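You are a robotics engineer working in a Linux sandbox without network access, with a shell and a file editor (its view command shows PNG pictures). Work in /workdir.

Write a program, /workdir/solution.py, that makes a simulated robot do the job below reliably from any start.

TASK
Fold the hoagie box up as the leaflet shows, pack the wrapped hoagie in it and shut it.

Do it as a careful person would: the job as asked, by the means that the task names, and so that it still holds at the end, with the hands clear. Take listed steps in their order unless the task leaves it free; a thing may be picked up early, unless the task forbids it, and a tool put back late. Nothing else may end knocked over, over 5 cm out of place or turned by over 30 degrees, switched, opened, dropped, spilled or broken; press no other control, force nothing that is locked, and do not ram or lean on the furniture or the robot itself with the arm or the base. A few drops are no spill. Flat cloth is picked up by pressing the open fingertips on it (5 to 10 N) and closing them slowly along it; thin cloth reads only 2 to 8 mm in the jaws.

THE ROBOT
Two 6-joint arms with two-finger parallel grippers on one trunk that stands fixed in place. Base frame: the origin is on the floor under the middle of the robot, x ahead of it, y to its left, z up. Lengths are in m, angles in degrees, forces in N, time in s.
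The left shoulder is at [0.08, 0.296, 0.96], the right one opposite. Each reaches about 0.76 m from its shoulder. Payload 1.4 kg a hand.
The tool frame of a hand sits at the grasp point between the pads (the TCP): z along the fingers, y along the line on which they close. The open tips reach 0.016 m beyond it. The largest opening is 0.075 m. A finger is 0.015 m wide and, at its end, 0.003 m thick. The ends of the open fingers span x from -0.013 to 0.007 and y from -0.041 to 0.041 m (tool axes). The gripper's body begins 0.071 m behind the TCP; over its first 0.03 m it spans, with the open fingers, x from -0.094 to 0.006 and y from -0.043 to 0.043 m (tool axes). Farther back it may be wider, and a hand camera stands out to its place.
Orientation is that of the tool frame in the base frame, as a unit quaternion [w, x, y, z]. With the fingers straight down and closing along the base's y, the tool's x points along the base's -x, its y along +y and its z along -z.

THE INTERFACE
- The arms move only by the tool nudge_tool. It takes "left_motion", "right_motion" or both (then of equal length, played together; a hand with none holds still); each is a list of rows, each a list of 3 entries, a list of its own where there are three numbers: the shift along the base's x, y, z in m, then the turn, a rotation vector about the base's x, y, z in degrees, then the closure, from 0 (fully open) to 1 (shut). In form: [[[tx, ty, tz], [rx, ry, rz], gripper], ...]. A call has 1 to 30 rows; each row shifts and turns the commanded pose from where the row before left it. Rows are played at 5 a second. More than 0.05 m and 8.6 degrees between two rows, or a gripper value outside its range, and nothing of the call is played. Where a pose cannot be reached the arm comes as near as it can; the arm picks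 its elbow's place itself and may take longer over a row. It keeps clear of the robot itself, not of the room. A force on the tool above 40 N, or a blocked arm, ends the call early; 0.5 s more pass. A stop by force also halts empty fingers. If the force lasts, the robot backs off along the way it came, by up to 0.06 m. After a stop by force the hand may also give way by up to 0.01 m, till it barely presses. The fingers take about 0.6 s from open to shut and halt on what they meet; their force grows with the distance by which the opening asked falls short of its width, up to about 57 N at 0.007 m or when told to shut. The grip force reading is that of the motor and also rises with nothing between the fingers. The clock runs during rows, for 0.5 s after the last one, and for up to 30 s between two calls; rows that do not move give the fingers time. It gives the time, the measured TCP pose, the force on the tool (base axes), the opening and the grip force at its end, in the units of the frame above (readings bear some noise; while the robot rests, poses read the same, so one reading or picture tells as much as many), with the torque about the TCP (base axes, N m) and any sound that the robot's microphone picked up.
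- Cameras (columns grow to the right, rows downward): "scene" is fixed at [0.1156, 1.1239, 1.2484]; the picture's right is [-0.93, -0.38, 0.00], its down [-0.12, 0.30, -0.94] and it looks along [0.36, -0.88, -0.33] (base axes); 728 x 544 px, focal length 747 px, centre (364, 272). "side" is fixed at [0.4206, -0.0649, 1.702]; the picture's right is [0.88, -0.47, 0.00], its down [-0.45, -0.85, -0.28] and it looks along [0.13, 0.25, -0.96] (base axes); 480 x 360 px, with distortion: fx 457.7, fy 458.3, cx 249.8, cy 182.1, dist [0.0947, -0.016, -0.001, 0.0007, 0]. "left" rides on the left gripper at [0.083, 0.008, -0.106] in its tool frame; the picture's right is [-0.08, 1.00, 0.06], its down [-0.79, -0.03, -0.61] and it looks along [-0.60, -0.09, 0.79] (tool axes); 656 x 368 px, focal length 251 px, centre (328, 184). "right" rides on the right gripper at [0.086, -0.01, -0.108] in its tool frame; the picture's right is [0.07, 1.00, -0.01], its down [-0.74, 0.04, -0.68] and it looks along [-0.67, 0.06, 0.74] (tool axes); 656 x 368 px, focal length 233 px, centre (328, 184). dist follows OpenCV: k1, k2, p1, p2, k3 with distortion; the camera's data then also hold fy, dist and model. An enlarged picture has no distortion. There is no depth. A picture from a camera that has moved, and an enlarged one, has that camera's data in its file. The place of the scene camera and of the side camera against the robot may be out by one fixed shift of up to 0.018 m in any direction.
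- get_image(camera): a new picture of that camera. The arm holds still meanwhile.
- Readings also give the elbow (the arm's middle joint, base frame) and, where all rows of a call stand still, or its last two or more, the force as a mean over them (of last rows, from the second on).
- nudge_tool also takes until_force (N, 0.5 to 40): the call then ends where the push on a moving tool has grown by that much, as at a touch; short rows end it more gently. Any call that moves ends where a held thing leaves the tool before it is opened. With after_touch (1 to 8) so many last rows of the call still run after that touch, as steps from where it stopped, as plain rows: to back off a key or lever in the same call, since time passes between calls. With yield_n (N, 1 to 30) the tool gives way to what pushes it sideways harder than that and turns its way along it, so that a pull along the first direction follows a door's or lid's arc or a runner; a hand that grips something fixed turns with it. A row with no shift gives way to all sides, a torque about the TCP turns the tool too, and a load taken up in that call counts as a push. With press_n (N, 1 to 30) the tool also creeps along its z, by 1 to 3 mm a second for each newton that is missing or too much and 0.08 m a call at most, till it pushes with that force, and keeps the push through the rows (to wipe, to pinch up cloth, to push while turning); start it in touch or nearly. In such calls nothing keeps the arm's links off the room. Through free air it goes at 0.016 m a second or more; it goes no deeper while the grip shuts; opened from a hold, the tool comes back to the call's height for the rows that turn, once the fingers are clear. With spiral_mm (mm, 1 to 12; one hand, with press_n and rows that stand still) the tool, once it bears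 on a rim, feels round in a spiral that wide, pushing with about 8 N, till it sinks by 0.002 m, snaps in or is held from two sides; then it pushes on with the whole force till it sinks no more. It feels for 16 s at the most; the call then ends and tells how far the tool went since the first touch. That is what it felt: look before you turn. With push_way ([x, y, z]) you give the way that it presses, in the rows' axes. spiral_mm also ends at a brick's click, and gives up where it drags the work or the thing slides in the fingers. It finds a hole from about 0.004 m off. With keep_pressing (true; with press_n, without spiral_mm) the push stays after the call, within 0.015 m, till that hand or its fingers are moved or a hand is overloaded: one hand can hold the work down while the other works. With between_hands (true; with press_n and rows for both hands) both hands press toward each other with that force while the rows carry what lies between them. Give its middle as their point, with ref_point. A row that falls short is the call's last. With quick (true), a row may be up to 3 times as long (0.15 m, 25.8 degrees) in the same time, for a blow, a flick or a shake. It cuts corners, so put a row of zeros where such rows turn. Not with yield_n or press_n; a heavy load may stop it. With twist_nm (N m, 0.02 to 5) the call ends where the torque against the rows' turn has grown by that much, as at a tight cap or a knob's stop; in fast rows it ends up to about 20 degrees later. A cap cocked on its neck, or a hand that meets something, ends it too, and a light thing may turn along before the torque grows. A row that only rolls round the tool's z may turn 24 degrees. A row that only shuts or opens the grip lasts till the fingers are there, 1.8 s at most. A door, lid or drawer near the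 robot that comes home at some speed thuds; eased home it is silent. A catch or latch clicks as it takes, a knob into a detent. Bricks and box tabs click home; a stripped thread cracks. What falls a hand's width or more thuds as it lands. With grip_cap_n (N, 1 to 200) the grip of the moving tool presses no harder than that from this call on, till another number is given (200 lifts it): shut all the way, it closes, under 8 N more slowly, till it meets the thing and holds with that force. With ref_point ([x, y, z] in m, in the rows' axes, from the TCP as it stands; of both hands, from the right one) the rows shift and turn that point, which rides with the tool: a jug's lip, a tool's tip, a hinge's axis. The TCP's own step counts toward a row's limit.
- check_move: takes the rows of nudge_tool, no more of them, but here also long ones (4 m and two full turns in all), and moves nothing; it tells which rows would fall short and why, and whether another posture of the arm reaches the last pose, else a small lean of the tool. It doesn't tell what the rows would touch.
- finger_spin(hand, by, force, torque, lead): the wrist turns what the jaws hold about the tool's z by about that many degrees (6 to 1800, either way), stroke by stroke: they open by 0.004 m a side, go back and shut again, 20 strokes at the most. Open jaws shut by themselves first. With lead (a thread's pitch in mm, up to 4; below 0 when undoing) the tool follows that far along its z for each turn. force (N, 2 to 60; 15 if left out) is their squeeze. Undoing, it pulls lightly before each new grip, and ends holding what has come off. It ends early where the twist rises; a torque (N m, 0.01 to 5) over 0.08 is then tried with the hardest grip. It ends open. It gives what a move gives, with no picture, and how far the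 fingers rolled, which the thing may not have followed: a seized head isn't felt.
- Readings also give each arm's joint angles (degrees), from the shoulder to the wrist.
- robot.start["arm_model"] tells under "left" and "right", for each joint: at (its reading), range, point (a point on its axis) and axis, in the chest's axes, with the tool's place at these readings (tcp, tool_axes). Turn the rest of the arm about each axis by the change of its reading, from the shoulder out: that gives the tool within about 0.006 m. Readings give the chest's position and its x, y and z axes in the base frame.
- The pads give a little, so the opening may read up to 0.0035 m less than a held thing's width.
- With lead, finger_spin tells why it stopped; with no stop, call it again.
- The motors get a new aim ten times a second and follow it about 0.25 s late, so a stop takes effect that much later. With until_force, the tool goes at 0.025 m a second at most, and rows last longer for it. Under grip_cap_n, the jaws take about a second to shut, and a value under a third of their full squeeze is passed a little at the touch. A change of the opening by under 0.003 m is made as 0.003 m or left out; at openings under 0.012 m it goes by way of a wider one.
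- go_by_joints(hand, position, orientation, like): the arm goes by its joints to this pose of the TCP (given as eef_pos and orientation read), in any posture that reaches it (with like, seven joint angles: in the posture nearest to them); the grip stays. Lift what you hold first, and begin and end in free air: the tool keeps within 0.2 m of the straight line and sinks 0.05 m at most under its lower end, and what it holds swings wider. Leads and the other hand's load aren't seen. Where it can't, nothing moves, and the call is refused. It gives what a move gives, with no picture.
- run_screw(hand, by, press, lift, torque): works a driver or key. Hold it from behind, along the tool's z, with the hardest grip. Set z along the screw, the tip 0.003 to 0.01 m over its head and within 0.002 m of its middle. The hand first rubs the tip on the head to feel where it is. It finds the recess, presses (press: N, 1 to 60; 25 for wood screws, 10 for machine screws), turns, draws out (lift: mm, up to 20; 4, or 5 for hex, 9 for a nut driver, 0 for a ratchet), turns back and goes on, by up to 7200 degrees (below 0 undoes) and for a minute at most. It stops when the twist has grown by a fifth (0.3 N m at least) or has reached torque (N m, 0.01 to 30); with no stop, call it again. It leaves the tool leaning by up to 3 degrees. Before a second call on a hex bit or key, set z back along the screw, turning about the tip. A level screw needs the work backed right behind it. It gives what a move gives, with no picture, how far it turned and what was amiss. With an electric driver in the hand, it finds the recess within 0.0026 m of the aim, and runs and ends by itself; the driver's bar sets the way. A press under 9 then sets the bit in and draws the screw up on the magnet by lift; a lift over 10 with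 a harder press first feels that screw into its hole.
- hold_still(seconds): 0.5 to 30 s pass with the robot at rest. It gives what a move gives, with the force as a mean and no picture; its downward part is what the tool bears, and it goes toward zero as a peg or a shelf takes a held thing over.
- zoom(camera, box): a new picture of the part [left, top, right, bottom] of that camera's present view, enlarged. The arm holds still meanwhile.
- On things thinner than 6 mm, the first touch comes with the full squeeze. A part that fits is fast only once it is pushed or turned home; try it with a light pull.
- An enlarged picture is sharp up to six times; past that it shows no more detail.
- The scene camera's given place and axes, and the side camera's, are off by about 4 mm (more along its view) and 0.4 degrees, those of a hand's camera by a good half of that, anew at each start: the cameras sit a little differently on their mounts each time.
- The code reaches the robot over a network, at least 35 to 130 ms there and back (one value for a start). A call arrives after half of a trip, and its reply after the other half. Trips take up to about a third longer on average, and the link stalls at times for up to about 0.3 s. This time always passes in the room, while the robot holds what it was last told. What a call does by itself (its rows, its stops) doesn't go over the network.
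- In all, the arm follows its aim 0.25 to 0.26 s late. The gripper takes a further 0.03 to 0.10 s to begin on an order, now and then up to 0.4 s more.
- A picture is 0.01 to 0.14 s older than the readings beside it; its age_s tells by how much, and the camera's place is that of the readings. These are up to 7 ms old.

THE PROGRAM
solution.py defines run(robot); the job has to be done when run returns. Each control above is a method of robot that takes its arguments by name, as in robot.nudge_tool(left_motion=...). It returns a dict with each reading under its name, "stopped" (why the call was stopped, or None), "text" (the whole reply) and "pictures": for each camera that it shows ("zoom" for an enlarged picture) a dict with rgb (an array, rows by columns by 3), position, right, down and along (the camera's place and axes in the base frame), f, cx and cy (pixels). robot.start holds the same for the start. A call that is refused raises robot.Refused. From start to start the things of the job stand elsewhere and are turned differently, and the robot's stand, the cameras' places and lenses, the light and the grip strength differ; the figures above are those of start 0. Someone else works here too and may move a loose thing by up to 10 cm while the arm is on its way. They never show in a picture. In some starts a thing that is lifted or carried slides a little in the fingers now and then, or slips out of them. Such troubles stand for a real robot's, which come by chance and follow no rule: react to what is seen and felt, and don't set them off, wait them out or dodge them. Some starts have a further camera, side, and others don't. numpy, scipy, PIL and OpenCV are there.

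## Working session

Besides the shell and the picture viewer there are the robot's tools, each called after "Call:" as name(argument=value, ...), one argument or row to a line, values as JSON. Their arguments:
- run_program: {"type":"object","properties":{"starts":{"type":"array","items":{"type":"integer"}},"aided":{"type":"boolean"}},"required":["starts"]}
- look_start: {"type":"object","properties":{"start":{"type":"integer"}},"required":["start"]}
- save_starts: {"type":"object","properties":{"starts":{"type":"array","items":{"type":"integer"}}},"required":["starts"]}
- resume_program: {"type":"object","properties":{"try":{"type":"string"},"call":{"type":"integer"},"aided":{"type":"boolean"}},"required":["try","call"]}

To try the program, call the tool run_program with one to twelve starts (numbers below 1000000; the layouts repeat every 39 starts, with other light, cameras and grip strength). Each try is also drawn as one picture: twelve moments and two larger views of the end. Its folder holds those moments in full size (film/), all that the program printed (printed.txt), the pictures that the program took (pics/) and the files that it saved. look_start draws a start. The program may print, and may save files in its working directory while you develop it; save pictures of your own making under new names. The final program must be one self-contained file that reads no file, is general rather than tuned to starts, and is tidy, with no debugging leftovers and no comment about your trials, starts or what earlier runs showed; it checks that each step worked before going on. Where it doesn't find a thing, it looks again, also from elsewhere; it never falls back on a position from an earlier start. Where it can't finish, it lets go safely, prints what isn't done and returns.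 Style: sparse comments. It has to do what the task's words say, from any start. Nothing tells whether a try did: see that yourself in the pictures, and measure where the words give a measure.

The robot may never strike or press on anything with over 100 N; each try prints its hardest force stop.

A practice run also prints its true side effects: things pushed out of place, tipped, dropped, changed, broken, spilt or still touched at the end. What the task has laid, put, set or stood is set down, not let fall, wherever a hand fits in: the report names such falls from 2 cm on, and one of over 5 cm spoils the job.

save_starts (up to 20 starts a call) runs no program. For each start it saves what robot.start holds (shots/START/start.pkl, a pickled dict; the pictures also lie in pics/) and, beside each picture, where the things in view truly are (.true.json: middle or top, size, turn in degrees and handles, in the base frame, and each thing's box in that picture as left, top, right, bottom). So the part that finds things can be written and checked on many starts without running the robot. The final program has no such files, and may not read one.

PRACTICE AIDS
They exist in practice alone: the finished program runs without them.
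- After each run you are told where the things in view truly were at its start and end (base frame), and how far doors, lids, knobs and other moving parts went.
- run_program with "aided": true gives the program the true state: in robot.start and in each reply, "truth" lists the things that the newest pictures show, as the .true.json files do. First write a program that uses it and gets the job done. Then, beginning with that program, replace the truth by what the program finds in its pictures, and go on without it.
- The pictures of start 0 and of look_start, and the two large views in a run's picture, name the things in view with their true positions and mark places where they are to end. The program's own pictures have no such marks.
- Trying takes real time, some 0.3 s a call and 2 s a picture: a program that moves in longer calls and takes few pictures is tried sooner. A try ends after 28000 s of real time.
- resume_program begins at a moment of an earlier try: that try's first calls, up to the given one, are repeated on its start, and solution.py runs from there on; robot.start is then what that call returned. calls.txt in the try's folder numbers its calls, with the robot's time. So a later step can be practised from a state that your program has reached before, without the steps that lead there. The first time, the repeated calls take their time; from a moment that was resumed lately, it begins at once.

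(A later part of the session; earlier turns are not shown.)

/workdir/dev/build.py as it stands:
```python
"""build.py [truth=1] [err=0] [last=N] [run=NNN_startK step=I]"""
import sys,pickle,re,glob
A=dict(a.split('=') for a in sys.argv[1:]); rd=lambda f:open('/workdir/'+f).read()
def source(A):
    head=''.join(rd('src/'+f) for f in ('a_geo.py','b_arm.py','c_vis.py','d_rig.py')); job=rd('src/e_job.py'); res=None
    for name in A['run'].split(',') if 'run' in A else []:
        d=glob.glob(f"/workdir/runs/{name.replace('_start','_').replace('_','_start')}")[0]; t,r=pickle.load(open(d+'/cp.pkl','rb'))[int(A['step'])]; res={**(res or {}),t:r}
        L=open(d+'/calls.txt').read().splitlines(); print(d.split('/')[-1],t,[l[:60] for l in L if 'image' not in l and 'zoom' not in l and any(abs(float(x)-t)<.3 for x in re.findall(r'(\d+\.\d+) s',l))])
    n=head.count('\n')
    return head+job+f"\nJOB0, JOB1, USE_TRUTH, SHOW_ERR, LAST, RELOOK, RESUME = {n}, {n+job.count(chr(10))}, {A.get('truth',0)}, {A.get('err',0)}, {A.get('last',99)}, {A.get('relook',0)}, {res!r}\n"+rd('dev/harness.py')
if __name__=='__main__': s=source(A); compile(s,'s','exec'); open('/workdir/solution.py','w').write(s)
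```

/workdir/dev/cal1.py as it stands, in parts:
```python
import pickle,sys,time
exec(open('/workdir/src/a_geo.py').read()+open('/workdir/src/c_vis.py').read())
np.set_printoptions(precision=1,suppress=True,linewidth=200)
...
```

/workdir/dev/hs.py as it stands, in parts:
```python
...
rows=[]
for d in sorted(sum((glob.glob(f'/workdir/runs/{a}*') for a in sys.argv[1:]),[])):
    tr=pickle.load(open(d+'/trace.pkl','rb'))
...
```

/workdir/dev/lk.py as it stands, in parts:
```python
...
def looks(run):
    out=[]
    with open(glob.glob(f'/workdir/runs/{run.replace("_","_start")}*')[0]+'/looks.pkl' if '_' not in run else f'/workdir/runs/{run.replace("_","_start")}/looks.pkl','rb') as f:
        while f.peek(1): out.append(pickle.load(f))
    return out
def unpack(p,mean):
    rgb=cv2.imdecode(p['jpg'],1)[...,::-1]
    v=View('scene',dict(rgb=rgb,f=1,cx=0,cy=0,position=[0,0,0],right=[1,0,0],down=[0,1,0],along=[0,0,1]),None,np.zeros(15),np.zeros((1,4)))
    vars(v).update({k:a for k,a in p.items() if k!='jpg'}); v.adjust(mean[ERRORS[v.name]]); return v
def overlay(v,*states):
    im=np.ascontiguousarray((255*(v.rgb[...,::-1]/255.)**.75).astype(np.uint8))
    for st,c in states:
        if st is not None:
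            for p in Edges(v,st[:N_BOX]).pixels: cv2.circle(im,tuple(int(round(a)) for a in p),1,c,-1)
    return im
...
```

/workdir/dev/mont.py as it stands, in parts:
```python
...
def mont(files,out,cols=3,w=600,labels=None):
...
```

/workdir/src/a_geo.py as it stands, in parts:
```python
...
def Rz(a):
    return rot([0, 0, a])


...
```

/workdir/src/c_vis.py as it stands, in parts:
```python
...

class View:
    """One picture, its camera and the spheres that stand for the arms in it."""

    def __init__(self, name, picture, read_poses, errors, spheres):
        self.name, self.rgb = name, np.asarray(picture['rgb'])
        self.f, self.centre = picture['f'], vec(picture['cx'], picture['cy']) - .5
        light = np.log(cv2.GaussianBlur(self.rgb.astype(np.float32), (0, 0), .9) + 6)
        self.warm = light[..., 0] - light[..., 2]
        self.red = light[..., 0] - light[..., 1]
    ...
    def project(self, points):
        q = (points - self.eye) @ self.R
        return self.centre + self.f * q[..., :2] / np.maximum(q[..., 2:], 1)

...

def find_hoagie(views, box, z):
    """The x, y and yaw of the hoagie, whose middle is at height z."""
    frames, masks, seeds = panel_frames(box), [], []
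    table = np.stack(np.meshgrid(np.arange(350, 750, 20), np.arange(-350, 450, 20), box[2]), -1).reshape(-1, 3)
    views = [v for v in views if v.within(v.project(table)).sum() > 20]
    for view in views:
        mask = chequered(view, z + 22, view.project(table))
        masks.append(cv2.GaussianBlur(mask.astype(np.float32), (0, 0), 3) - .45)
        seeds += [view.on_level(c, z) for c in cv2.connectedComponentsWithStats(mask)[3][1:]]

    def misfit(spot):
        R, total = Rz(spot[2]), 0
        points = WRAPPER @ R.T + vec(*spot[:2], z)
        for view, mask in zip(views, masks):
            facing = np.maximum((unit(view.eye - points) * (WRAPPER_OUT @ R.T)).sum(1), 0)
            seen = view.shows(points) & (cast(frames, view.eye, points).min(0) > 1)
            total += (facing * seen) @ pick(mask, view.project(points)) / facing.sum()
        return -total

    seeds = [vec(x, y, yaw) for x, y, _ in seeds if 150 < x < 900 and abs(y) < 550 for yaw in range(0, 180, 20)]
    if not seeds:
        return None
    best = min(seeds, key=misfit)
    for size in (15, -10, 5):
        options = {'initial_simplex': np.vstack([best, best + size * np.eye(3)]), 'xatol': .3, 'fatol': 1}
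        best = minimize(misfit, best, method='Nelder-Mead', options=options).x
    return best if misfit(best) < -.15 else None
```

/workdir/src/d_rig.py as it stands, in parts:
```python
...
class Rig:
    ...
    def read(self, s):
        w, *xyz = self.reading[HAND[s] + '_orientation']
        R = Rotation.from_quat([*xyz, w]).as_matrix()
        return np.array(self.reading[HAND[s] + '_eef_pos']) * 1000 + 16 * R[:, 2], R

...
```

Call:
run_program(
  starts=[183,188,213,203],
  aided=true,
)

```text
start 183: the program ran to its end; ended at 199 s after 193 calls; force stops 0; side effects: none; picture: runs/107_start183/film.png
truly, at the start (base frame, m): hoagie box middle [0.378, 0.136, 0.747], turned -104.0 degrees; wrapped hoagie middle [0.544, -0.124, 0.768], turned -41.0 degrees; hoagie box inside top [0.382, 0.135, 0.749], turned -104.0 degrees; hoagie box front wall middle [0.298, 0.156, 0.747], turned to -0.0 degrees (shut 90.0, open 0.0); hoagie box left front ear middle [0.331, 0.287, 0.747], turned to -0.0 degrees (shut 90.0, open 0.0); hoagie box left outer wall middle [0.413, 0.279, 0.747], turned to -0.0 degrees (shut 90.0, open 0.0); hoagie box left wall top middle [0.421, 0.311, 0.747], turned to 0.0 degrees (shut 90.0, open 0.0); hoagie box back wall middle [0.459, 0.116, 0.747], turned to -0.0 degrees (shut 90.0, open 0.0); hoagie box left back ear middle [0.49, 0.248, 0.747], turned to 0.0 degrees (shut 90.0, open 0.0); hoagie box left inner wall middle [0.429, 0.344, 0.747], turned to 0.0 degrees (shut 90.0, open 0.0); hoagie box right front ear middle [0.267, 0.024, 0.747], turned to -0.0 degrees (shut 90.0, open 0.0); hoagie box right outer wall middle [0.343, -0.006, 0.747], turned to 0.0 degrees (shut 90.0, open 0.0); hoagie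 box lid middle [0.538, 0.097, 0.747], turned to -0.0 degrees (shut 90.0, open 0.0); hoagie box left lid wing middle [0.568, 0.22, 0.747], turned to 0.0 degrees (shut 90.0, open 0.0); hoagie box right back ear middle [0.425, -0.015, 0.747], turned to 0.0 degrees (shut 90.0, open 0.0); hoagie box right wall top middle [0.335, -0.039, 0.747], turned to 0.0 degrees (shut 90.0, open 0.0)
truly, at the end (base frame, m): hoagie box middle [0.378, 0.136, 0.747], turned -104.0 degrees; wrapped hoagie middle [0.428, -0.245, 0.768], turned 82.0 degrees; hoagie box inside top [0.382, 0.135, 0.749], turned -104.0 degrees; hoagie box left front ear middle [0.331, 0.287, 0.747], turned to -0.0 degrees (shut 90.0, open 0.0); hoagie box left outer wall middle [0.413, 0.279, 0.747], turned to -0.0 degrees (shut 90.0, open 0.0); hoagie box left wall top middle [0.421, 0.311, 0.747], turned to 0.0 degrees (shut 90.0, open 0.0); hoagie box left inner wall middle [0.429, 0.344, 0.747], turned to 0.0 degrees (shut 90.0, open 0.0); hoagie box front wall middle [0.298, 0.156, 0.747], turned to -0.0 degrees (shut 90.0, open 0.0); hoagie box right inner wall middle [0.327, -0.071, 0.747], turned to 0.0 degrees (shut 90.0, open 0.0); hoagie box left back ear middle [0.49, 0.248, 0.747], turned to 0.0 degrees (shut 90.0, open 0.0); hoagie box right wall top middle [0.335, -0.039, 0.747], turned to 0.0 degrees (shut 90.0, open 0.0); hoagie box right back ear middle [0.425, -0.015, 0.747], turned to 0.0 degrees (shut 90.0, open 0.0); hoagie box right lid wing middle [0.508, -0.026, 0.747], turned to 0.0 degrees (shut 90.0, open 0.0); hoagie box right outer wall middle [0.343, -0.006, 0.747], turned to 0.0 degrees (shut 90.0, open 0.0); hoagie box back wall middle [0.459, 0.116, 0.747], turned to -0.0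 degrees (shut 90.0, open 0.0); hoagie box left lid wing middle [0.568, 0.22, 0.747], turned to 0.0 degrees (shut 90.0, open 0.0)
truly, parts that move: hoagie box front wall turns from 90 (shut) to 0 (open) degrees: -0 at the start, -0 to -0 on the way, -0 at the end; hoagie box left front ear turns from 90 (shut) to 0 (open) degrees: -0 at the start, -0 to -0 on the way, -0 at the end; hoagie box left outer wall turns from 90 (shut) to 0 (open) degrees: -0 at the start, -0 to -0 on the way, -0 at the end; hoagie box left wall top turns from 90 (shut) to 0 (open) degrees: 0 at the start, 0 to 0 on the way, 0 at the end; hoagie box back wall turns from 90 (shut) to 0 (open) degrees: -0 at the start, -0 to -0 on the way, -0 at the end; hoagie box left back ear turns from 90 (shut) to 0 (open) degrees: 0 at the start, 0 to 0 on the way, 0 at the end; hoagie box left inner wall turns from 90 (shut) to 0 (open) degrees: 0 at the start, 0 to 0 on the way, 0 at the end; hoagie box right front ear turns from 90 (shut) to 0 (open) degrees: -0 at the start, -0 to -0 on the way, -0 at the end
slide [4.5]49.0/2.8 46.0/5.4 46.0/5.6 46.0/4.7 46.0/5.6
  end 46.0/4.9
slide [4.5]48.5/5.1 48.1/2.9 48.1/3.4 48.1/3.6 48.1/3.4
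  end 47.9/2.4
one x11 [6]48.6/4.5 45.2/7.4 45.2/6.3 45.2/6.1 45.2/6.1 | a-4 u1 t1 > a-3 u-0 t1 > a-2 u0 t1 45.2/6.4
one x1 [3]48.5/5.1 48.3/3.5 48.3/3.2 48.3/3.4 48.3/3.1 [6]44.3/8.3 44.3/8.3 44.3/8.2 44.3/8.7 44.3/8.1 | a8 u1 t1 > a8 u0 t0 > a9 u-1 t1 44.3/8.0
one x21 [2]51.5/2.0 51.5/1.8 51.5/1.9 51.3/1.4 51.3/1.4 [4]45.4/6.1 45.4/6.0 45.4/6.4 45.4/6.6 45.4/6.6 [6]45.4/5.9 45.4/5.8 45.4/5.7 45.4/5.8 45.4/6.6 | a-11 u-1 t0 > a-11 u-7 t19 > a-11 u-7 t18 45.2/5.3
one x11 [5]49.2/2.2 46.2/5.7 46.2/4.5 46.2/4.4 46.2/5.0 | a-2 u1 t0 > a-1 u0 t1 > a0 u1 t1 46.2/5.0

start 188: the program ran to its end; ended at 206 s after 183 calls; force stops 0; side effects: none; picture: runs/107_start188/film.png
truly, at the start (base frame, m): hoagie box middle [0.395, 0.12, 0.741], turned -100.0 degrees; wrapped hoagie middle [0.595, -0.178, 0.762], turned -37.0 degrees; hoagie box inside top [0.399, 0.119, 0.743], turned -100.0 degrees; hoagie box left front ear middle [0.338, 0.268, 0.741], turned to -0.0 degrees (shut 90.0, open 0.0); hoagie box front wall middle [0.314, 0.134, 0.741], turned to -0.0 degrees (shut 90.0, open 0.0); hoagie box left outer wall middle [0.421, 0.264, 0.741], turned to -0.0 degrees (shut 90.0, open 0.0); hoagie box left wall top middle [0.426, 0.298, 0.741], turned to 0.0 degrees (shut 90.0, open 0.0); hoagie box left inner wall middle [0.432, 0.33, 0.741], turned to 0.0 degrees (shut 90.0, open 0.0); hoagie box left back ear middle [0.499, 0.239, 0.741], turned to 0.0 degrees (shut 90.0, open 0.0); hoagie box back wall middle [0.477, 0.106, 0.741], turned to -0.0 degrees (shut 90.0, open 0.0); hoagie box right front ear middle [0.291, 0.001, 0.741], turned to -0.0 degrees (shut 90.0, open 0.0); hoagie box right outer wall middle [0.37, -0.024,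 0.741], turned to 0.0 degrees (shut 90.0, open 0.0); hoagie box left lid wing middle [0.579, 0.216, 0.741], turned to 0.0 degrees (shut 90.0, open 0.0); hoagie box lid middle [0.557, 0.092, 0.741], turned to -0.0 degrees (shut 90.0, open 0.0); hoagie box right back ear middle [0.452, -0.027, 0.741], turned to 0.0 degrees (shut 90.0, open 0.0); hoagie box right wall top middle [0.364, -0.058, 0.741], turned to 0.0 degrees (shut 90.0, open 0.0)
truly, at the end (base frame, m): hoagie box middle [0.395, 0.12, 0.741], turned -100.0 degrees; wrapped hoagie middle [0.431, -0.246, 0.762], turned 83.0 degrees; hoagie box inside top [0.399, 0.119, 0.743], turned -100.0 degrees; hoagie box left front ear middle [0.338, 0.268, 0.741], turned to -0.0 degrees (shut 90.0, open 0.0); hoagie box left outer wall middle [0.421, 0.264, 0.741], turned to -0.0 degrees (shut 90.0, open 0.0); hoagie box left wall top middle [0.426, 0.298, 0.741], turned to 0.0 degrees (shut 90.0, open 0.0); hoagie box right inner wall middle [0.358, -0.09, 0.741], turned to 0.0 degrees (shut 90.0, open 0.0); hoagie box left inner wall middle [0.432, 0.33, 0.741], turned to 0.0 degrees (shut 90.0, open 0.0); hoagie box right wall top middle [0.364, -0.058, 0.741], turned to 0.0 degrees (shut 90.0, open 0.0); hoagie box front wall middle [0.314, 0.134, 0.741], turned to -0.0 degrees (shut 90.0, open 0.0); hoagie box right back ear middle [0.452, -0.027, 0.741], turned to 0.0 degrees (shut 90.0, open 0.0); hoagie box left back ear middle [0.499, 0.239, 0.741], turned to 0.0 degrees (shut 90.0, open 0.0); hoagie box right outer wall middle [0.37, -0.024, 0.741], turned to 0.0 degrees (shut 90.0, open 0.0); hoagie box right lid wing middle [0.535, -0.033, 0.741], turned to 0.0 degrees (shut 90.0, open 0.0); hoagie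 box back wall middle [0.477, 0.106, 0.741], turned to -0.0 degrees (shut 90.0, open 0.0); hoagie box right front ear middle [0.291, 0.001, 0.741], turned to -0.0 degrees (shut 90.0, open 0.0)
truly, parts that move: hoagie box left front ear turns from 90 (shut) to 0 (open) degrees: -0 at the start, -0 to -0 on the way, -0 at the end; hoagie box front wall turns from 90 (shut) to 0 (open) degrees: -0 at the start, -0 to -0 on the way, -0 at the end; hoagie box left outer wall turns from 90 (shut) to 0 (open) degrees: -0 at the start, -0 to -0 on the way, -0 at the end; hoagie box left wall top turns from 90 (shut) to 0 (open) degrees: 0 at the start, 0 to 0 on the way, 0 at the end; hoagie box left inner wall turns from 90 (shut) to 0 (open) degrees: 0 at the start, 0 to 0 on the way, 0 at the end; hoagie box left back ear turns from 90 (shut) to 0 (open) degrees: 0 at the start, 0 to 0 on the way, 0 at the end; hoagie box back wall turns from 90 (shut) to 0 (open) degrees: -0 at the start, -0 to -0 on the way, -0 at the end; hoagie box right front ear turns from 90 (shut) to 0 (open) degrees: -0 at the start, -0 to -0 on the way, -0 at the end
slide [4.5]49.6/3.7 46.6/5.6 46.6/5.1 46.4/5.5 46.4/4.9
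  end 46.4/4.5
slide [4.5]49.4/3.1 46.3/4.9 46.3/5.0 46.2/5.3 46.2/5.0
  end 46.2/4.8
one x11 [6]49.1/13.1 47.3/4.5 47.3/4.2 47.3/4.3 47.3/4.0 | a-2 u1 t0 > a-2 u1 t1 > a-1 u2 t2 47.3/4.0
one x1 [3]49.4/2.4 49.3/2.7 49.3/2.2 49.3/2.1 49.3/2.7 [6]47.8/3.8 47.8/3.8 47.8/3.8 47.8/4.0 47.8/3.3 | a8 u3 t0 > a9 u1 t10 > a8 u1 t11 47.6/3.9
one x21 [2]49.4/2.9 49.3/2.7 49.3/2.6 49.2/1.8 49.2/2.6 [4]45.4/6.7 45.4/6.0 45.4/6.5 45.4/6.6 45.4/6.6 [6]45.4/6.0 45.4/6.9 45.4/6.6 45.4/6.2 45.4/6.5 | a-14 u0 t0 > a-15 u-7 t20 > a-13 u-7 t20 45.2/6.7
one x11 [5]49.4/2.8 46.3/5.5 46.3/5.1 46.3/5.0 46.3/5.1 | a-7 u1 t0 > a-6 u-5 t20 > a-6 u-6 t20 46.2/4.6

start 213: the program ran to its end; ended at 240 s after 216 calls; force stops 0; side effects: none; picture: runs/107_start213/film.png
truly, at the start (base frame, m): hoagie box middle [0.434, 0.173, 0.748], turned -81.0 degrees; wrapped hoagie middle [0.689, -0.021, 0.769], turned 2.0 degrees; hoagie box inside top [0.438, 0.174, 0.749], turned -81.0 degrees; hoagie box right front ear middle [0.375, 0.027, 0.748], turned to -0.0 degrees (shut 90.0, open 0.0); hoagie box front wall middle [0.353, 0.16, 0.748], turned to -0.0 degrees (shut 90.0, open 0.0); hoagie box left front ear middle [0.333, 0.294, 0.748], turned to -0.0 degrees (shut 90.0, open 0.0); hoagie box left outer wall middle [0.411, 0.318, 0.748], turned to 0.0 degrees (shut 90.0, open 0.0); hoagie box left wall top middle [0.406, 0.351, 0.748], turned to 0.0 degrees (shut 90.0, open 0.0); hoagie box right inner wall middle [0.468, -0.038, 0.748], turned to 0.0 degrees (shut 90.0, open 0.0); hoagie box right wall top middle [0.463, -0.005, 0.748], turned to 0.0 degrees (shut 90.0, open 0.0); hoagie box right outer wall middle [0.457, 0.029, 0.748], turned to 0.0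 degrees (shut 90.0, open 0.0); hoagie box left inner wall middle [0.401, 0.384, 0.748], turned to 0.0 degrees (shut 90.0, open 0.0); hoagie box left back ear middle [0.494, 0.32, 0.748], turned to 0.0 degrees (shut 90.0, open 0.0); hoagie box back wall middle [0.517, 0.186, 0.748], turned to -0.0 degrees (shut 90.0, open 0.0); hoagie box right back ear middle [0.536, 0.052, 0.748], turned to 0.0 degrees (shut 90.0, open 0.0); hoagie box left lid wing middle [0.577, 0.324, 0.748], turned to 0.0 degrees (shut 90.0, open 0.0)
truly, at the end (base frame, m): hoagie box middle [0.434, 0.173, 0.748], turned -81.0 degrees; wrapped hoagie middle [0.451, -0.256, 0.769], turned 83.0 degrees; hoagie box inside top [0.438, 0.174, 0.749], turned -81.0 degrees; hoagie box left front ear middle [0.333, 0.294, 0.748], turned to -0.0 degrees (shut 90.0, open 0.0); hoagie box left outer wall middle [0.411, 0.318, 0.748], turned to 0.0 degrees (shut 90.0, open 0.0); hoagie box left wall top middle [0.406, 0.351, 0.748], turned to 0.0 degrees (shut 90.0, open 0.0); hoagie box left inner wall middle [0.401, 0.384, 0.748], turned to 0.0 degrees (shut 90.0, open 0.0); hoagie box front wall middle [0.353, 0.16, 0.748], turned to -0.0 degrees (shut 90.0, open 0.0); hoagie box left back ear middle [0.494, 0.32, 0.748], turned to 0.0 degrees (shut 90.0, open 0.0); hoagie box right inner wall middle [0.468, -0.038, 0.748], turned to 0.0 degrees (shut 90.0, open 0.0); hoagie box back wall middle [0.517, 0.186, 0.748], turned to -0.0 degrees (shut 90.0, open 0.0); hoagie box right wall top middle [0.463, -0.005, 0.748], turned to 0.0 degrees (shut 90.0, open 0.0); hoagie box left lid wing middle [0.577, 0.324, 0.748], turned to 0.0 degrees (shut 90.0, open 0.0); hoagie box lid middle [0.597, 0.199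, 0.748], turned to -0.0 degrees (shut 90.0, open 0.0); hoagie box right outer wall middle [0.457, 0.029, 0.748], turned to 0.0 degrees (shut 90.0, open 0.0); hoagie box right front ear middle [0.375, 0.027, 0.748], turned to -0.0 degrees (shut 90.0, open 0.0)
truly, parts that move: hoagie box right front ear turns from 90 (shut) to 0 (open) degrees: -0 at the start, -0 to -0 on the way, -0 at the end; hoagie box front wall turns from 90 (shut) to 0 (open) degrees: -0 at the start, -0 to -0 on the way, -0 at the end; hoagie box left front ear turns from 90 (shut) to 0 (open) degrees: -0 at the start, -0 to -0 on the way, -0 at the end; hoagie box left outer wall turns from 90 (shut) to 0 (open) degrees: 0 at the start, 0 to 0 on the way, 0 at the end; hoagie box left wall top turns from 90 (shut) to 0 (open) degrees: 0 at the start, 0 to 0 on the way, 0 at the end; hoagie box right inner wall turns from 90 (shut) to 0 (open) degrees: 0 at the start, 0 to 0 on the way, 0 at the end; hoagie box right wall top turns from 90 (shut) to 0 (open) degrees: 0 at the start, 0 to 0 on the way, 0 at the end; hoagie box right outer wall turns from 90 (shut) to 0 (open) degrees: 0 at the start, 0 to 0 on the way, 0 at the end
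slide [4.5]47.3/4.7 47.3/4.2 47.3/4.0 47.3/4.3 47.3/3.4
  end 18.5/0.1
slide [4.5]49.0/2.4 45.9/4.5 45.9/4.8 45.9/4.9 45.9/4.8
  end 45.9/3.8
slide [4.5]49.0/2.5 45.9/5.1 45.9/4.6 45.9/4.9 45.9/4.5
  end 45.9/4.4
one x11 [6]47.9/3.2 45.1/6.8 45.1/6.2 45.1/6.1 45.1/5.8 | a-5 u0 t0 > a-6 u-3 t8 > a-4 u-4 t9 44.8/5.3
one x1 [3]51.2/1.4 47.9/2.8 47.9/2.8 47.9/3.0 47.9/2.9 [6]43.7/7.8 43.7/8.1 43.7/8.2 43.7/8.6 43.7/8.2 | a5 u1 t0 > a6 u0 t1 > a5 u1 t1 43.7/7.8
one x21 [2]49.3/3.3 49.3/2.5 49.3/2.3 49.3/3.0 49.3/1.8 [4]44.8/6.7 44.8/5.6 44.8/6.3 44.8/5.8 44.8/5.8 [6]44.8/6.2 44.8/6.1 44.8/6.1 44.8/6.7 44.8/6.4 | a-14 u0 t0 > a-13 u-7 t23 > a-12 u-8 t23 44.8/5.8
one x11 [5]48.2/2.9 46.2/10.9 44.0/7.6 44.0/7.7 44.0/7.9 | a-4 u1 t0 > a-2 u-3 t18 > a-2 u-3 t17 44.0/7.1

start 203: the program ran to its end; ended at 200 s after 185 calls; force stops 0; side effects: none; picture: runs/107_start203/film.png
truly, at the start (base frame, m): hoagie box middle [0.441, 0.307, 0.736], turned -125.0 degrees; wrapped hoagie middle [0.677, 0.005, 0.757], turned -2.0 degrees; hoagie box inside top [0.445, 0.304, 0.737], turned -125.0 degrees; hoagie box front wall middle [0.374, 0.355, 0.736], turned to -0.0 degrees (shut 90.0, open 0.0); hoagie box right front ear middle [0.297, 0.243, 0.736], turned to -0.0 degrees (shut 90.0, open 0.0); hoagie box left front ear middle [0.453, 0.464, 0.736], turned to -0.0 degrees (shut 90.0, open 0.0); hoagie box right outer wall middle [0.357, 0.187, 0.736], turned to -0.0 degrees (shut 90.0, open 0.0); hoagie box right wall top middle [0.337, 0.159, 0.736], turned to 0.0 degrees (shut 90.0, open 0.0); hoagie box left outer wall middle [0.526, 0.426, 0.736], turned to -0.0 degrees (shut 90.0, open 0.0); hoagie box right inner wall middle [0.318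, 0.132, 0.736], turned to 0.0 degrees (shut 90.0, open 0.0); hoagie box back wall middle [0.509, 0.259, 0.736], turned to -0.0 degrees (shut 90.0, open 0.0); hoagie box left wall top middle [0.545, 0.454, 0.736], turned to 0.0 degrees (shut 90.0, open 0.0); hoagie box right back ear middle [0.43, 0.149, 0.736], turned to 0.0 degrees (shut 90.0, open 0.0); hoagie box left inner wall middle [0.565, 0.481, 0.736], turned to 0.0 degrees (shut 90.0, open 0.0); hoagie box left back ear middle [0.586, 0.37, 0.736], turned to 0.0 degrees (shut 90.0, open 0.0); hoagie box lid middle [0.576, 0.212, 0.736], turned to -0.0 degrees (shut 90.0, open 0.0)
truly, at the end (base frame, m): hoagie box middle [0.441, 0.307, 0.736], turned -125.0 degrees; wrapped hoagie middle [0.422, -0.264, 0.757], turned 83.0 degrees; hoagie box inside top [0.445, 0.304, 0.737], turned -125.0 degrees; hoagie box front wall middle [0.374, 0.355, 0.736], turned to -0.0 degrees (shut 90.0, open 0.0); hoagie box right front ear middle [0.297, 0.243, 0.736], turned to -0.0 degrees (shut 90.0, open 0.0); hoagie box right outer wall middle [0.357, 0.187, 0.736], turned to -0.0 degrees (shut 90.0, open 0.0); hoagie box right wall top middle [0.337, 0.159, 0.736], turned to 0.0 degrees (shut 90.0, open 0.0); hoagie box back wall middle [0.509, 0.259, 0.736], turned to -0.0 degrees (shut 90.0, open 0.0); hoagie box right back ear middle [0.43, 0.149, 0.736], turned to 0.0 degrees (shut 90.0, open 0.0); hoagie box right inner wall middle [0.318, 0.132, 0.736], turned to 0.0 degrees (shut 90.0, open 0.0); hoagie box left front ear middle [0.453, 0.464, 0.736], turned to -0.0 degrees (shut 90.0, open 0.0); hoagie box left outer wall middle [0.526, 0.426, 0.736], turned to -0.0 degrees (shut 90.0, open 0.0); hoagie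 box lid middle [0.576, 0.212, 0.736], turned to -0.0 degrees (shut 90.0, open 0.0); hoagie box left back ear middle [0.586, 0.37, 0.736], turned to 0.0 degrees (shut 90.0, open 0.0); hoagie box right lid wing middle [0.503, 0.108, 0.736], turned to 0.0 degrees (shut 90.0, open 0.0); hoagie box left wall top middle [0.545, 0.454, 0.736], turned to 0.0 degrees (shut 90.0, open 0.0)
truly, parts that move: hoagie box front wall turns from 90 (shut) to 0 (open) degrees: -0 at the start, -0 to -0 on the way, -0 at the end; hoagie box right front ear turns from 90 (shut) to 0 (open) degrees: -0 at the start, -0 to -0 on the way, -0 at the end; hoagie box left front ear turns from 90 (shut) to 0 (open) degrees: -0 at the start, -0 to -0 on the way, -0 at the end; hoagie box right outer wall turns from 90 (shut) to 0 (open) degrees: -0 at the start, -0 to -0 on the way, -0 at the end; hoagie box right wall top turns from 90 (shut) to 0 (open) degrees: 0 at the start, 0 to 0 on the way, 0 at the end; hoagie box left outer wall turns from 90 (shut) to 0 (open) degrees: -0 at the start, -0 to -0 on the way, -0 at the end; hoagie box right inner wall turns from 90 (shut) to 0 (open) degrees: 0 at the start, 0 to 0 on the way, 0 at the end; hoagie box back wall turns from 90 (shut) to 0 (open) degrees: -0 at the start, -0 to -0 on the way, -0 at the end
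slide [4.5]49.6/2.9 46.5/5.5 46.5/5.6 46.5/5.6 46.5/5.4
  end 46.4/4.0
slide [4.5]49.6/10.7 48.1/3.5 48.1/3.2 48.1/3.3 48.1/3.0
  end 48.1/2.6
one x11 [6]46.9/5.1 46.9/4.2 46.9/4.2 46.9/4.1 46.9/4.2 | a-15 u2 t0 > a-12 u-13 t53 > a-11 u-13 t53 46.9/4.0
one x1 [3]50.5/2.0 50.5/1.4 50.5/2.1 50.5/2.6 50.5/1.9 [6]49.9/2.1 49.9/2.5 49.9/1.8 49.9/2.3 49.9/1.5 | a-6 u2 t0 > a-6 u-8 t8 > a183 u-71 t0 0.0/43.9
one x21 [2]51.4/1.3 51.3/1.1 51.4/0.8 51.4/1.8 51.4/1.9 [4]46.6/4.5 46.6/4.9 46.6/4.9 46.6/4.8 46.6/4.5 [6]46.6/4.5 46.6/4.3 46.6/4.6 46.6/4.7 46.6/4.5 | a-23 u4 t0 > a-18 u-18 t45 > a-17 u-19 t50 46.5/4.3
one x11 [5]48.0/3.2 47.9/3.2 47.9/3.8 47.9/3.5 47.9/3.7 | a-23 u2 t0 > a-18 u-21 t44 > a-17 u-21 t43 45.0/6.1
```

```bash
cd /workdir && grep -h "hoagie" runs/107_start203/log.txt | tail -14; grep -h "hoagie" runs/107_start188/log.txt | tail -9; python - <<'E'
t=open('/workdir/src/c_vis.py').read()
i=t.find('class View'); j=t.find('\n\n\n',i); print(t[i:j]); i=t.find('def find_hoagie'); print(t[t.rfind('\n\n\n',0,i-3):])
E
cat dev/hm.py; sed -n 1,40p dev/lk.py
```

```text
  #11 hoagie [684 1 -1] err [-0 -4 0 0]
  #12 hoagie [622 -178 25] err [-0 -8 0 1]
  #13 hoagie [621 -175 23] err [-1 -5 0 -0]
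  #14 hoagie [623 -174 24] err [1 -4 0 1]
  #15 hoagie [624 -171 24] err [2 -1 0 1]
  #16 hoagie [424 -248 84] err [-2 4 0 1]
  #17 hoagie [426 -246 83] err [-0 6 0 -0]
  #18 hoagie [426 -240 85] err [-0 16 0 1]
  #19 hoagie [425 -250 85] err [-1 6 0 2]
  #20 hoagie [427 -77 84] err [-2 -5 0 2]
  #21 hoagie [429 -64 84] err [0 8 0 1]
  #22 hoagie [425 -247 85] err [-1 12 0 1]
  #23 hoagie [424 -245 85] err [-1 14 0 2]
  #24 hoagie [431 -250 85] err [0 15 0 2]
  #16 hoagie [422 -253 83] err [-0 -3 0 1]
  #17 hoagie [421 -256 82] err [-1 -6 0 0]
  #18 hoagie [426 -248 84] err [-1 -2 0 0]
  #19 hoagie [426 -252 84] err [-1 -7 0 -0]
  #20 hoagie [425 -256 83] err [-2 -7 0 0]
  #21 hoagie [427 -253 83] err [-0 -4 0 0]
  #22 hoagie [424 -247 84] err [0 3 0 1]
  #23 hoagie [424 -255 84] err [-0 -4 0 1]
  #24 hoagie [426 -249 83] err [-0 3 0 0]
class View:
    """One picture, its camera and the spheres that stand for the arms in it."""

    def __init__(self, name, picture, read_poses, errors, spheres):
        self.name, self.rgb = name, np.asarray(picture['rgb'])
        self.f, self.centre = picture['f'], vec(picture['cx'], picture['cy']) - .5
        light = np.log(cv2.GaussianBlur(self.rgb.astype(np.float32), (0, 0), .9) + 6)
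        self.warm = light[..., 0] - light[..., 2]
        self.red = light[..., 0] - light[..., 1]
        self.light = light.mean(-1)
        eye = np.array(picture['position']) * 1000
        axes = Rotation.from_matrix(np.array([picture[k] for k in ('right', 'down', 'along')]).T).as_matrix()
        self.side = {'left': 1, 'right': -1}.get(name, 0)
        self.carrier = tip, R = read_poses[self.side] if self.side else (eye, axes)
        self.mount = (eye - tip) @ R, R.T @ axes
        self.adjust(errors)
        self.spheres, self.radii = (spheres[:, :3] - self.eye) @ self.R, spheres[:, 3]

    def adjust(self, errors):
        """Place the camera, and note how each of its errors would move it further."""
        tip, R = bent(self.side, *self.carrier, errors[:6]) if self.side else self.carrier
        eye = tip + R @ (self.mount[0] + errors[9:12])
        self.eye, self.R = eye + errors[6:9], R @ rot(errors[12:]) @ self.mount[1]
        self.sway = np.zeros((15, 6))
        self.sway[6:9, :3], self.sway[9:12, :3], self.sway[12:, 3:] = np.eye(3), R.T, R.T / 57.3
        if self.side:
            points, axes = arm_axes(self.side, tip, R)
            self.sway[:6] = np.c_[np.cross(axes, eye - points), axes] / 57.3

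    def project(self, points):
        q = (points - self.eye) @ self.R
        return self.centre + self.f * q[..., :2] / np.maximum(q[..., 2:], 1)

    def on_level(self, pixel, z):
        ray = self.R @ vec(*(pixel - self.centre), self.f)
        return self.eye + ray * (z - self.eye[2]) / min(ray[2], -1e-3)

    def within(self, pixels, margin=0):
        return ((pixels >= margin) & (pixels <= vec(*self.light.shape[::-1]) - 1 - margin)).all(-1)

    def shows(self, points):
        ray = (points - self.eye) @ self.R
        outside = (self.spheres ** 2).sum(1) - self.radii ** 2
        along = unit(ray) @ self.spheres.T
        near = np.clip(along, 0, np.linalg.norm(ray, axis=-1, keepdims=True))
        hidden = ((outside > 0) & (outside - 2 * near * along + near ** 2 < 0)).any(-1)
        return ~hidden & self.within(self.project(points), 4)



def chequered(view, z, table):
    """Where the view shows red and white checks of the size that the wrapper's have at height z."""
    grey, light = (np.percentile(pick(im, table[view.within(table)]), 35) for im in (view.red, view.light))
    rows, columns = np.indices(view.red.shape)
    sink = -np.dstack([columns - view.centre[0], rows - view.centre[1], 0 * rows + view.f]) @ view.R[2]
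    check, mask = 15 * sink / max(view.eye[2] - z, 60), np.zeros(rows.shape, np.uint8)
    for cell in (7, 11, 17, 25, 37):
        square = np.ones((cell, cell), np.uint8)
        red, pale, white = (cv2.morphologyEx(im, op, square) for im, op in (
            (view.red, cv2.MORPH_CLOSE), (view.red, cv2.MORPH_OPEN), (view.light, cv2.MORPH_CLOSE)))
        found = (red > grey + .22) & (red > pale + .12) & (white > light - .55)
        mask |= cv2.morphologyEx(found.astype(np.uint8), cv2.MORPH_OPEN, square) & (cell < 2.2 * check)
    return mask


def find_hoagie(views, box, z):
    """The x, y and yaw of the hoagie, whose middle is at height z."""
    frames, masks, seeds = panel_frames(box), [], []
    table = np.stack(np.meshgrid(np.arange(350, 750, 20), np.arange(-350, 450, 20), box[2]), -1).reshape(-1, 3)
    views = [v for v in views if v.within(v.project(table)).sum() > 20]
    for view in views:
        mask = chequered(view, z + 22, view.project(table))
        masks.append(cv2.GaussianBlur(mask.astype(np.float32), (0, 0), 3) - .45)
        seeds += [view.on_level(c, z) for c in cv2.connectedComponentsWithStats(mask)[3][1:]]

    def misfit(spot):
        R, total = Rz(spot[2]), 0
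        points = WRAPPER @ R.T + vec(*spot[:2], z)
        for view, mask in zip(views, masks):
            facing = np.maximum((unit(view.eye - points) * (WRAPPER_OUT @ R.T)).sum(1), 0)
            seen = view.shows(points) & (cast(frames, view.eye, points).min(0) > 1)
            total += (facing * seen) @ pick(mask, view.project(points)) / facing.sum()
        return -total

    seeds = [vec(x, y, yaw) for x, y, _ in seeds if 150 < x < 900 and abs(y) < 550 for yaw in range(0, 180, 20)]
    if not seeds:
        return None
    best = min(seeds, key=misfit)
    for size in (15, -10, 5):
        options = {'initial_simplex': np.vstack([best, best + size * np.eye(3)]), 'xatol': .3, 'fatol': 1}
        best = minimize(misfit, best, method='Nelder-Mead', options=options).x
    return best if misfit(best) < -.15 else None

"""hm.py RUN..: scores of the hoagie finder"""
import sys; A=sys.argv[1:]; sys.argv=sys.argv[:1]; sys.path.insert(0,'/workdir/dev')
import lk
from lk import *
sc=[]; _m=lk.minimize
def mm(*a,**k):
    r=_m(*a,**k); sc.append(r.fun); return r
lk.minimize=mm
for run in A:
    o=[]
    for r in looks(run):
        if r['kind']=='hoagie' and len(o)<14:
            sc.clear(); f=lk.find_hoagie([unpack(p,r['mean']) for p in r['views']],r['box'],r['z']); o.append(f"{-sc[-1]:.2f}"+('i' if f is not None and abs(f[1]-r['box'][1])<60 and r['step']==10 else 'b' if f is not None and f[0]<470 else '') if sc else '-')
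    print(run,*o,flush=True)
"""lk.py RUN n1 n2.. [cams=012] [w=480] [o=t|e|n]: recorded looks, with the true (green) or estimated (red) outline"""
import sys,glob,pickle; sys.path.insert(0,'/workdir/dev'); ARGS=sys.argv[1:]; sys.argv=sys.argv[:1]
import build; from mont import mont
exec(compile(build.source({}).replace("open('log.txt', 'w')","sys.stdout").split('class Spy')[0],'s','exec'))
def looks(run):
    out=[]
    with open(glob.glob(f'/workdir/runs/{run.replace("_","_start")}*')[0]+'/looks.pkl' if '_' not in run else f'/workdir/runs/{run.replace("_","_start")}/looks.pkl','rb') as f:
        while f.peek(1): out.append(pickle.load(f))
    return out
def unpack(p,mean):
    rgb=cv2.imdecode(p['jpg'],1)[...,::-1]
    v=View('scene',dict(rgb=rgb,f=1,cx=0,cy=0,position=[0,0,0],right=[1,0,0],down=[0,1,0],along=[0,0,1]),None,np.zeros(15),np.zeros((1,4)))
    vars(v).update({k:a for k,a in p.items() if k!='jpg'}); v.adjust(mean[ERRORS[v.name]]); return v
def overlay(v,*states):
    im=np.ascontiguousarray((255*(v.rgb[...,::-1]/255.)**.75).astype(np.uint8))
    for st,c in states:
        if st is not None:
            for p in Edges(v,st[:N_BOX]).pixels: cv2.circle(im,tuple(int(round(a)) for a in p),1,c,-1)
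    return im
if __name__=='__main__':
    O=dict(a.split('=') for a in ARGS if '=' in a); ims=[]; lab=[]; cams=O.get('cams','012')
    for a in ARGS:
        if '=' in a: continue
        if '_' in a: L=looks(a); continue
        r=L[int(a)]
        for c in cams:
            v=unpack(r['views'][int(c)%len(r['views'])],r['mean']); o=O.get('o','n')
            ims.append(overlay(v,*[(r[k],col) for k,col in (('truth',(0,255,0)),('est',(0,0,255))) if k[0] in o and r['kind']=='box'])); lab.append(f"{a} {v.name}")
    mont(ims,'/workdir/view/m.png',int(O.get('cols',len(cams))),int(O.get('w',480)),lab)
```

```bash
cd /workdir && cat > dev/ho.py <<'E'
"""ho.py RUN n RUN n ..: hoagie looks, right camera, true (green) and estimated (blue) outline"""
import sys; A=sys.argv[1:]; sys.argv=sys.argv[:1]; sys.path.insert(0,'/workdir/dev')
from lk import *
ims=[];lab=[]; cam='right'
for a in A:
    if a in ('left','right','scene'): cam=a; continue
    if '_' in a: L=looks(a); continue
    r=L[int(a)]; v=[unpack(p,r['mean']) for p in r['views'] if p['name']==cam][0]; im=overlay(v)
    for s,c in (((*r['truth'][:3],r['truth'][5]),(0,255,0)),((*r['est'][:2],r['z'],r['est'][2]),(255,0,0))):
        P=np.array(list(product((-90,90),(-27.5,27.5),(-22.5,22.5))))@Rz(s[3]).T+s[:3]; q=v.project(P).astype(int)
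        for i in range(8):
            for j in (1,2,4):
                if not i&j: cv2.line(im,tuple(q[i].tolist()),tuple(q[i|j].tolist()),c,1)
    ims.append(im); lab.append(a)
mont(ims,'/workdir/view/m.png',2,656,lab)
E
python dev/ho.py 107_203 22 23 scene 22 right 107_188 22; grep -n "^WRAPPER" -A3 src/*.py | head
```

```text
src/c_vis.py:201:WRAPPER, WRAPPER_OUT = wrapper_points()
src/c_vis.py-202-
src/c_vis.py-203-
src/c_vis.py-204-def chequered(view, z, table):
```

View /workdir/view/m.png

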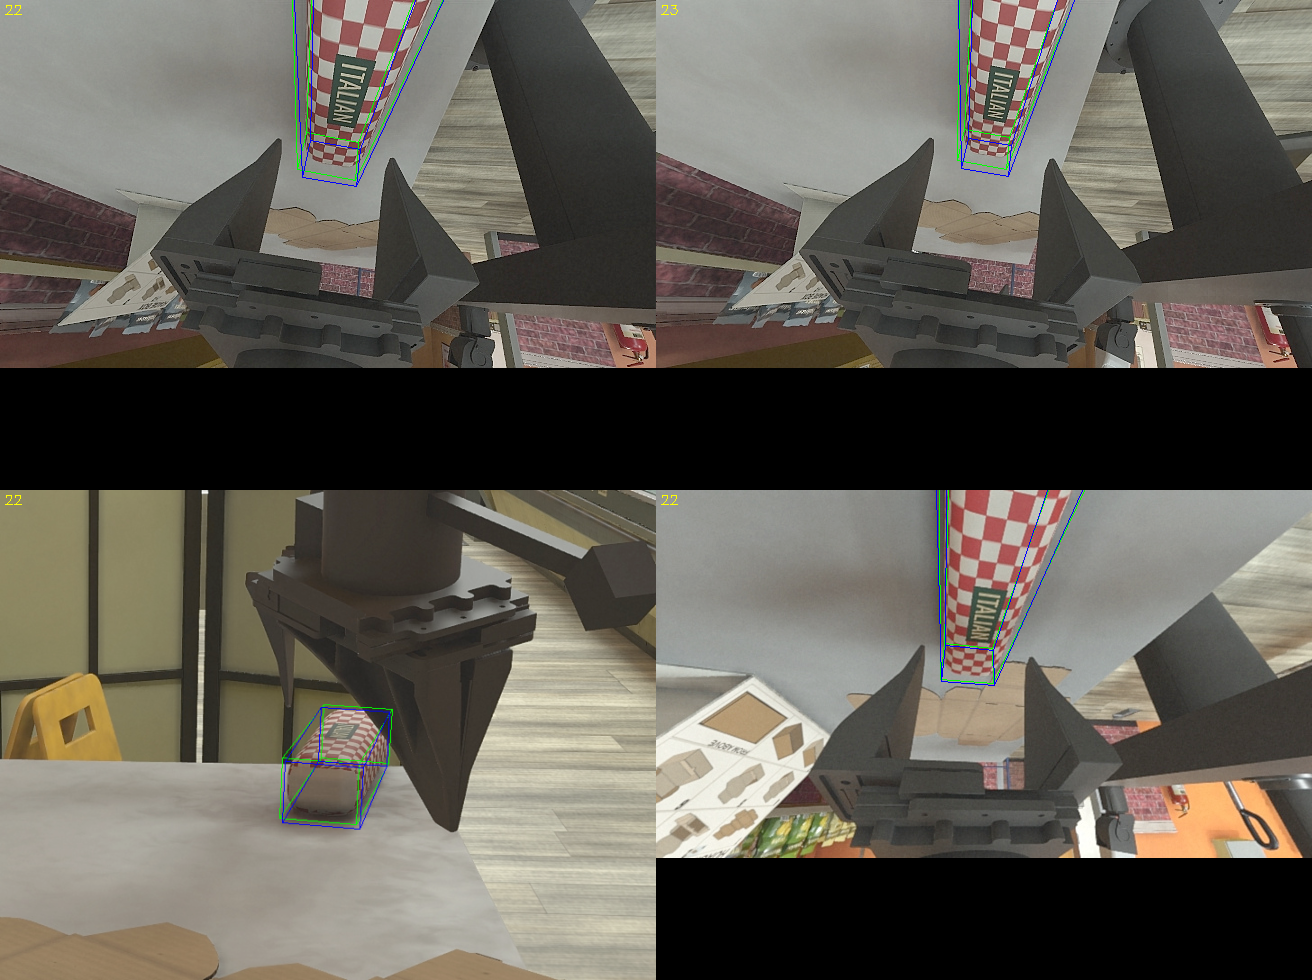

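```bash
cd /workdir && cat > dev/hl.py <<'E'
import sys; A=sys.argv[1:]; sys.argv=sys.argv[:1]; sys.path.insert(0,'/workdir/dev')
from lk import *
ims=[];lab=[]
for d in sorted(sum((glob.glob(f'/workdir/runs/{a}*') for a in A),[])):
    name=d.split('/')[-1].replace('start','')
    L=[r for r in looks(name) if r['kind']=='hoagie' and r['truth'] is not None and r['est'] is not None and r['est'][0]<500 and r['est'][1]<-180 and r['where'].startswith('see')]
    for r in L[1:3]:
        v=[unpack(p,r['mean']) for p in r['views'] if p['name']=='right'][0]; t=r['truth']
        yaw=t[5]%180
        g=np.stack(np.meshgrid(np.arange(-110,110,.5),np.arange(-35,35,.5),[22.5]),-1)[:,:,0]@Rz(yaw).T+t[:3]
        q=v.project(g).astype(np.float32); im=cv2.remap(np.ascontiguousarray(v.rgb[...,::-1]),q[...,0],q[...,1],cv2.INTER_LINEAR); im[:,220]=(255,255,0); im[:,[40,400]]=(0,255,0)
        ims.append(im)
while len(ims)%4: ims.append(0*ims[0])
cv2.imwrite('/workdir/view/m.png',cv2.resize(np.vstack([np.hstack(ims[i:i+4]) for i in range(0,len(ims),4)]),None,fx=.75,fy=.75,interpolation=cv2.INTER_AREA))
E
python dev/hl.py 104 107; sed -n 188,202p src/c_vis.py
```

```text
    lines = [(x, turn) for x in np.arange(150, 440.) for turn in np.arange(-15, 15, .25)]
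    x, turn = np.array(lines).T[..., None]
    columns = np.clip(np.round(x - ys * np.tan(np.radians(turn)) - xs[0]), 0, len(xs) - 20).astype(int)
    score = (votes[np.arange(len(ys)), columns] * (columns > 0)).sum(1)
    return lines[score.argmax()] if score.max() > 5 else None


def wrapper_points():
    x, a = (g.ravel() for g in np.meshgrid(np.linspace(-78, 78, 27), np.arange(0, 360, 20)))
    c, s = cs(a + x * 7)
    return np.c_[x, 27 * np.sign(c) * abs(c) ** .7, 22 * np.sign(s) * abs(s) ** .7], np.c_[0 * x, c, s]


WRAPPER, WRAPPER_OUT = wrapper_points()
```

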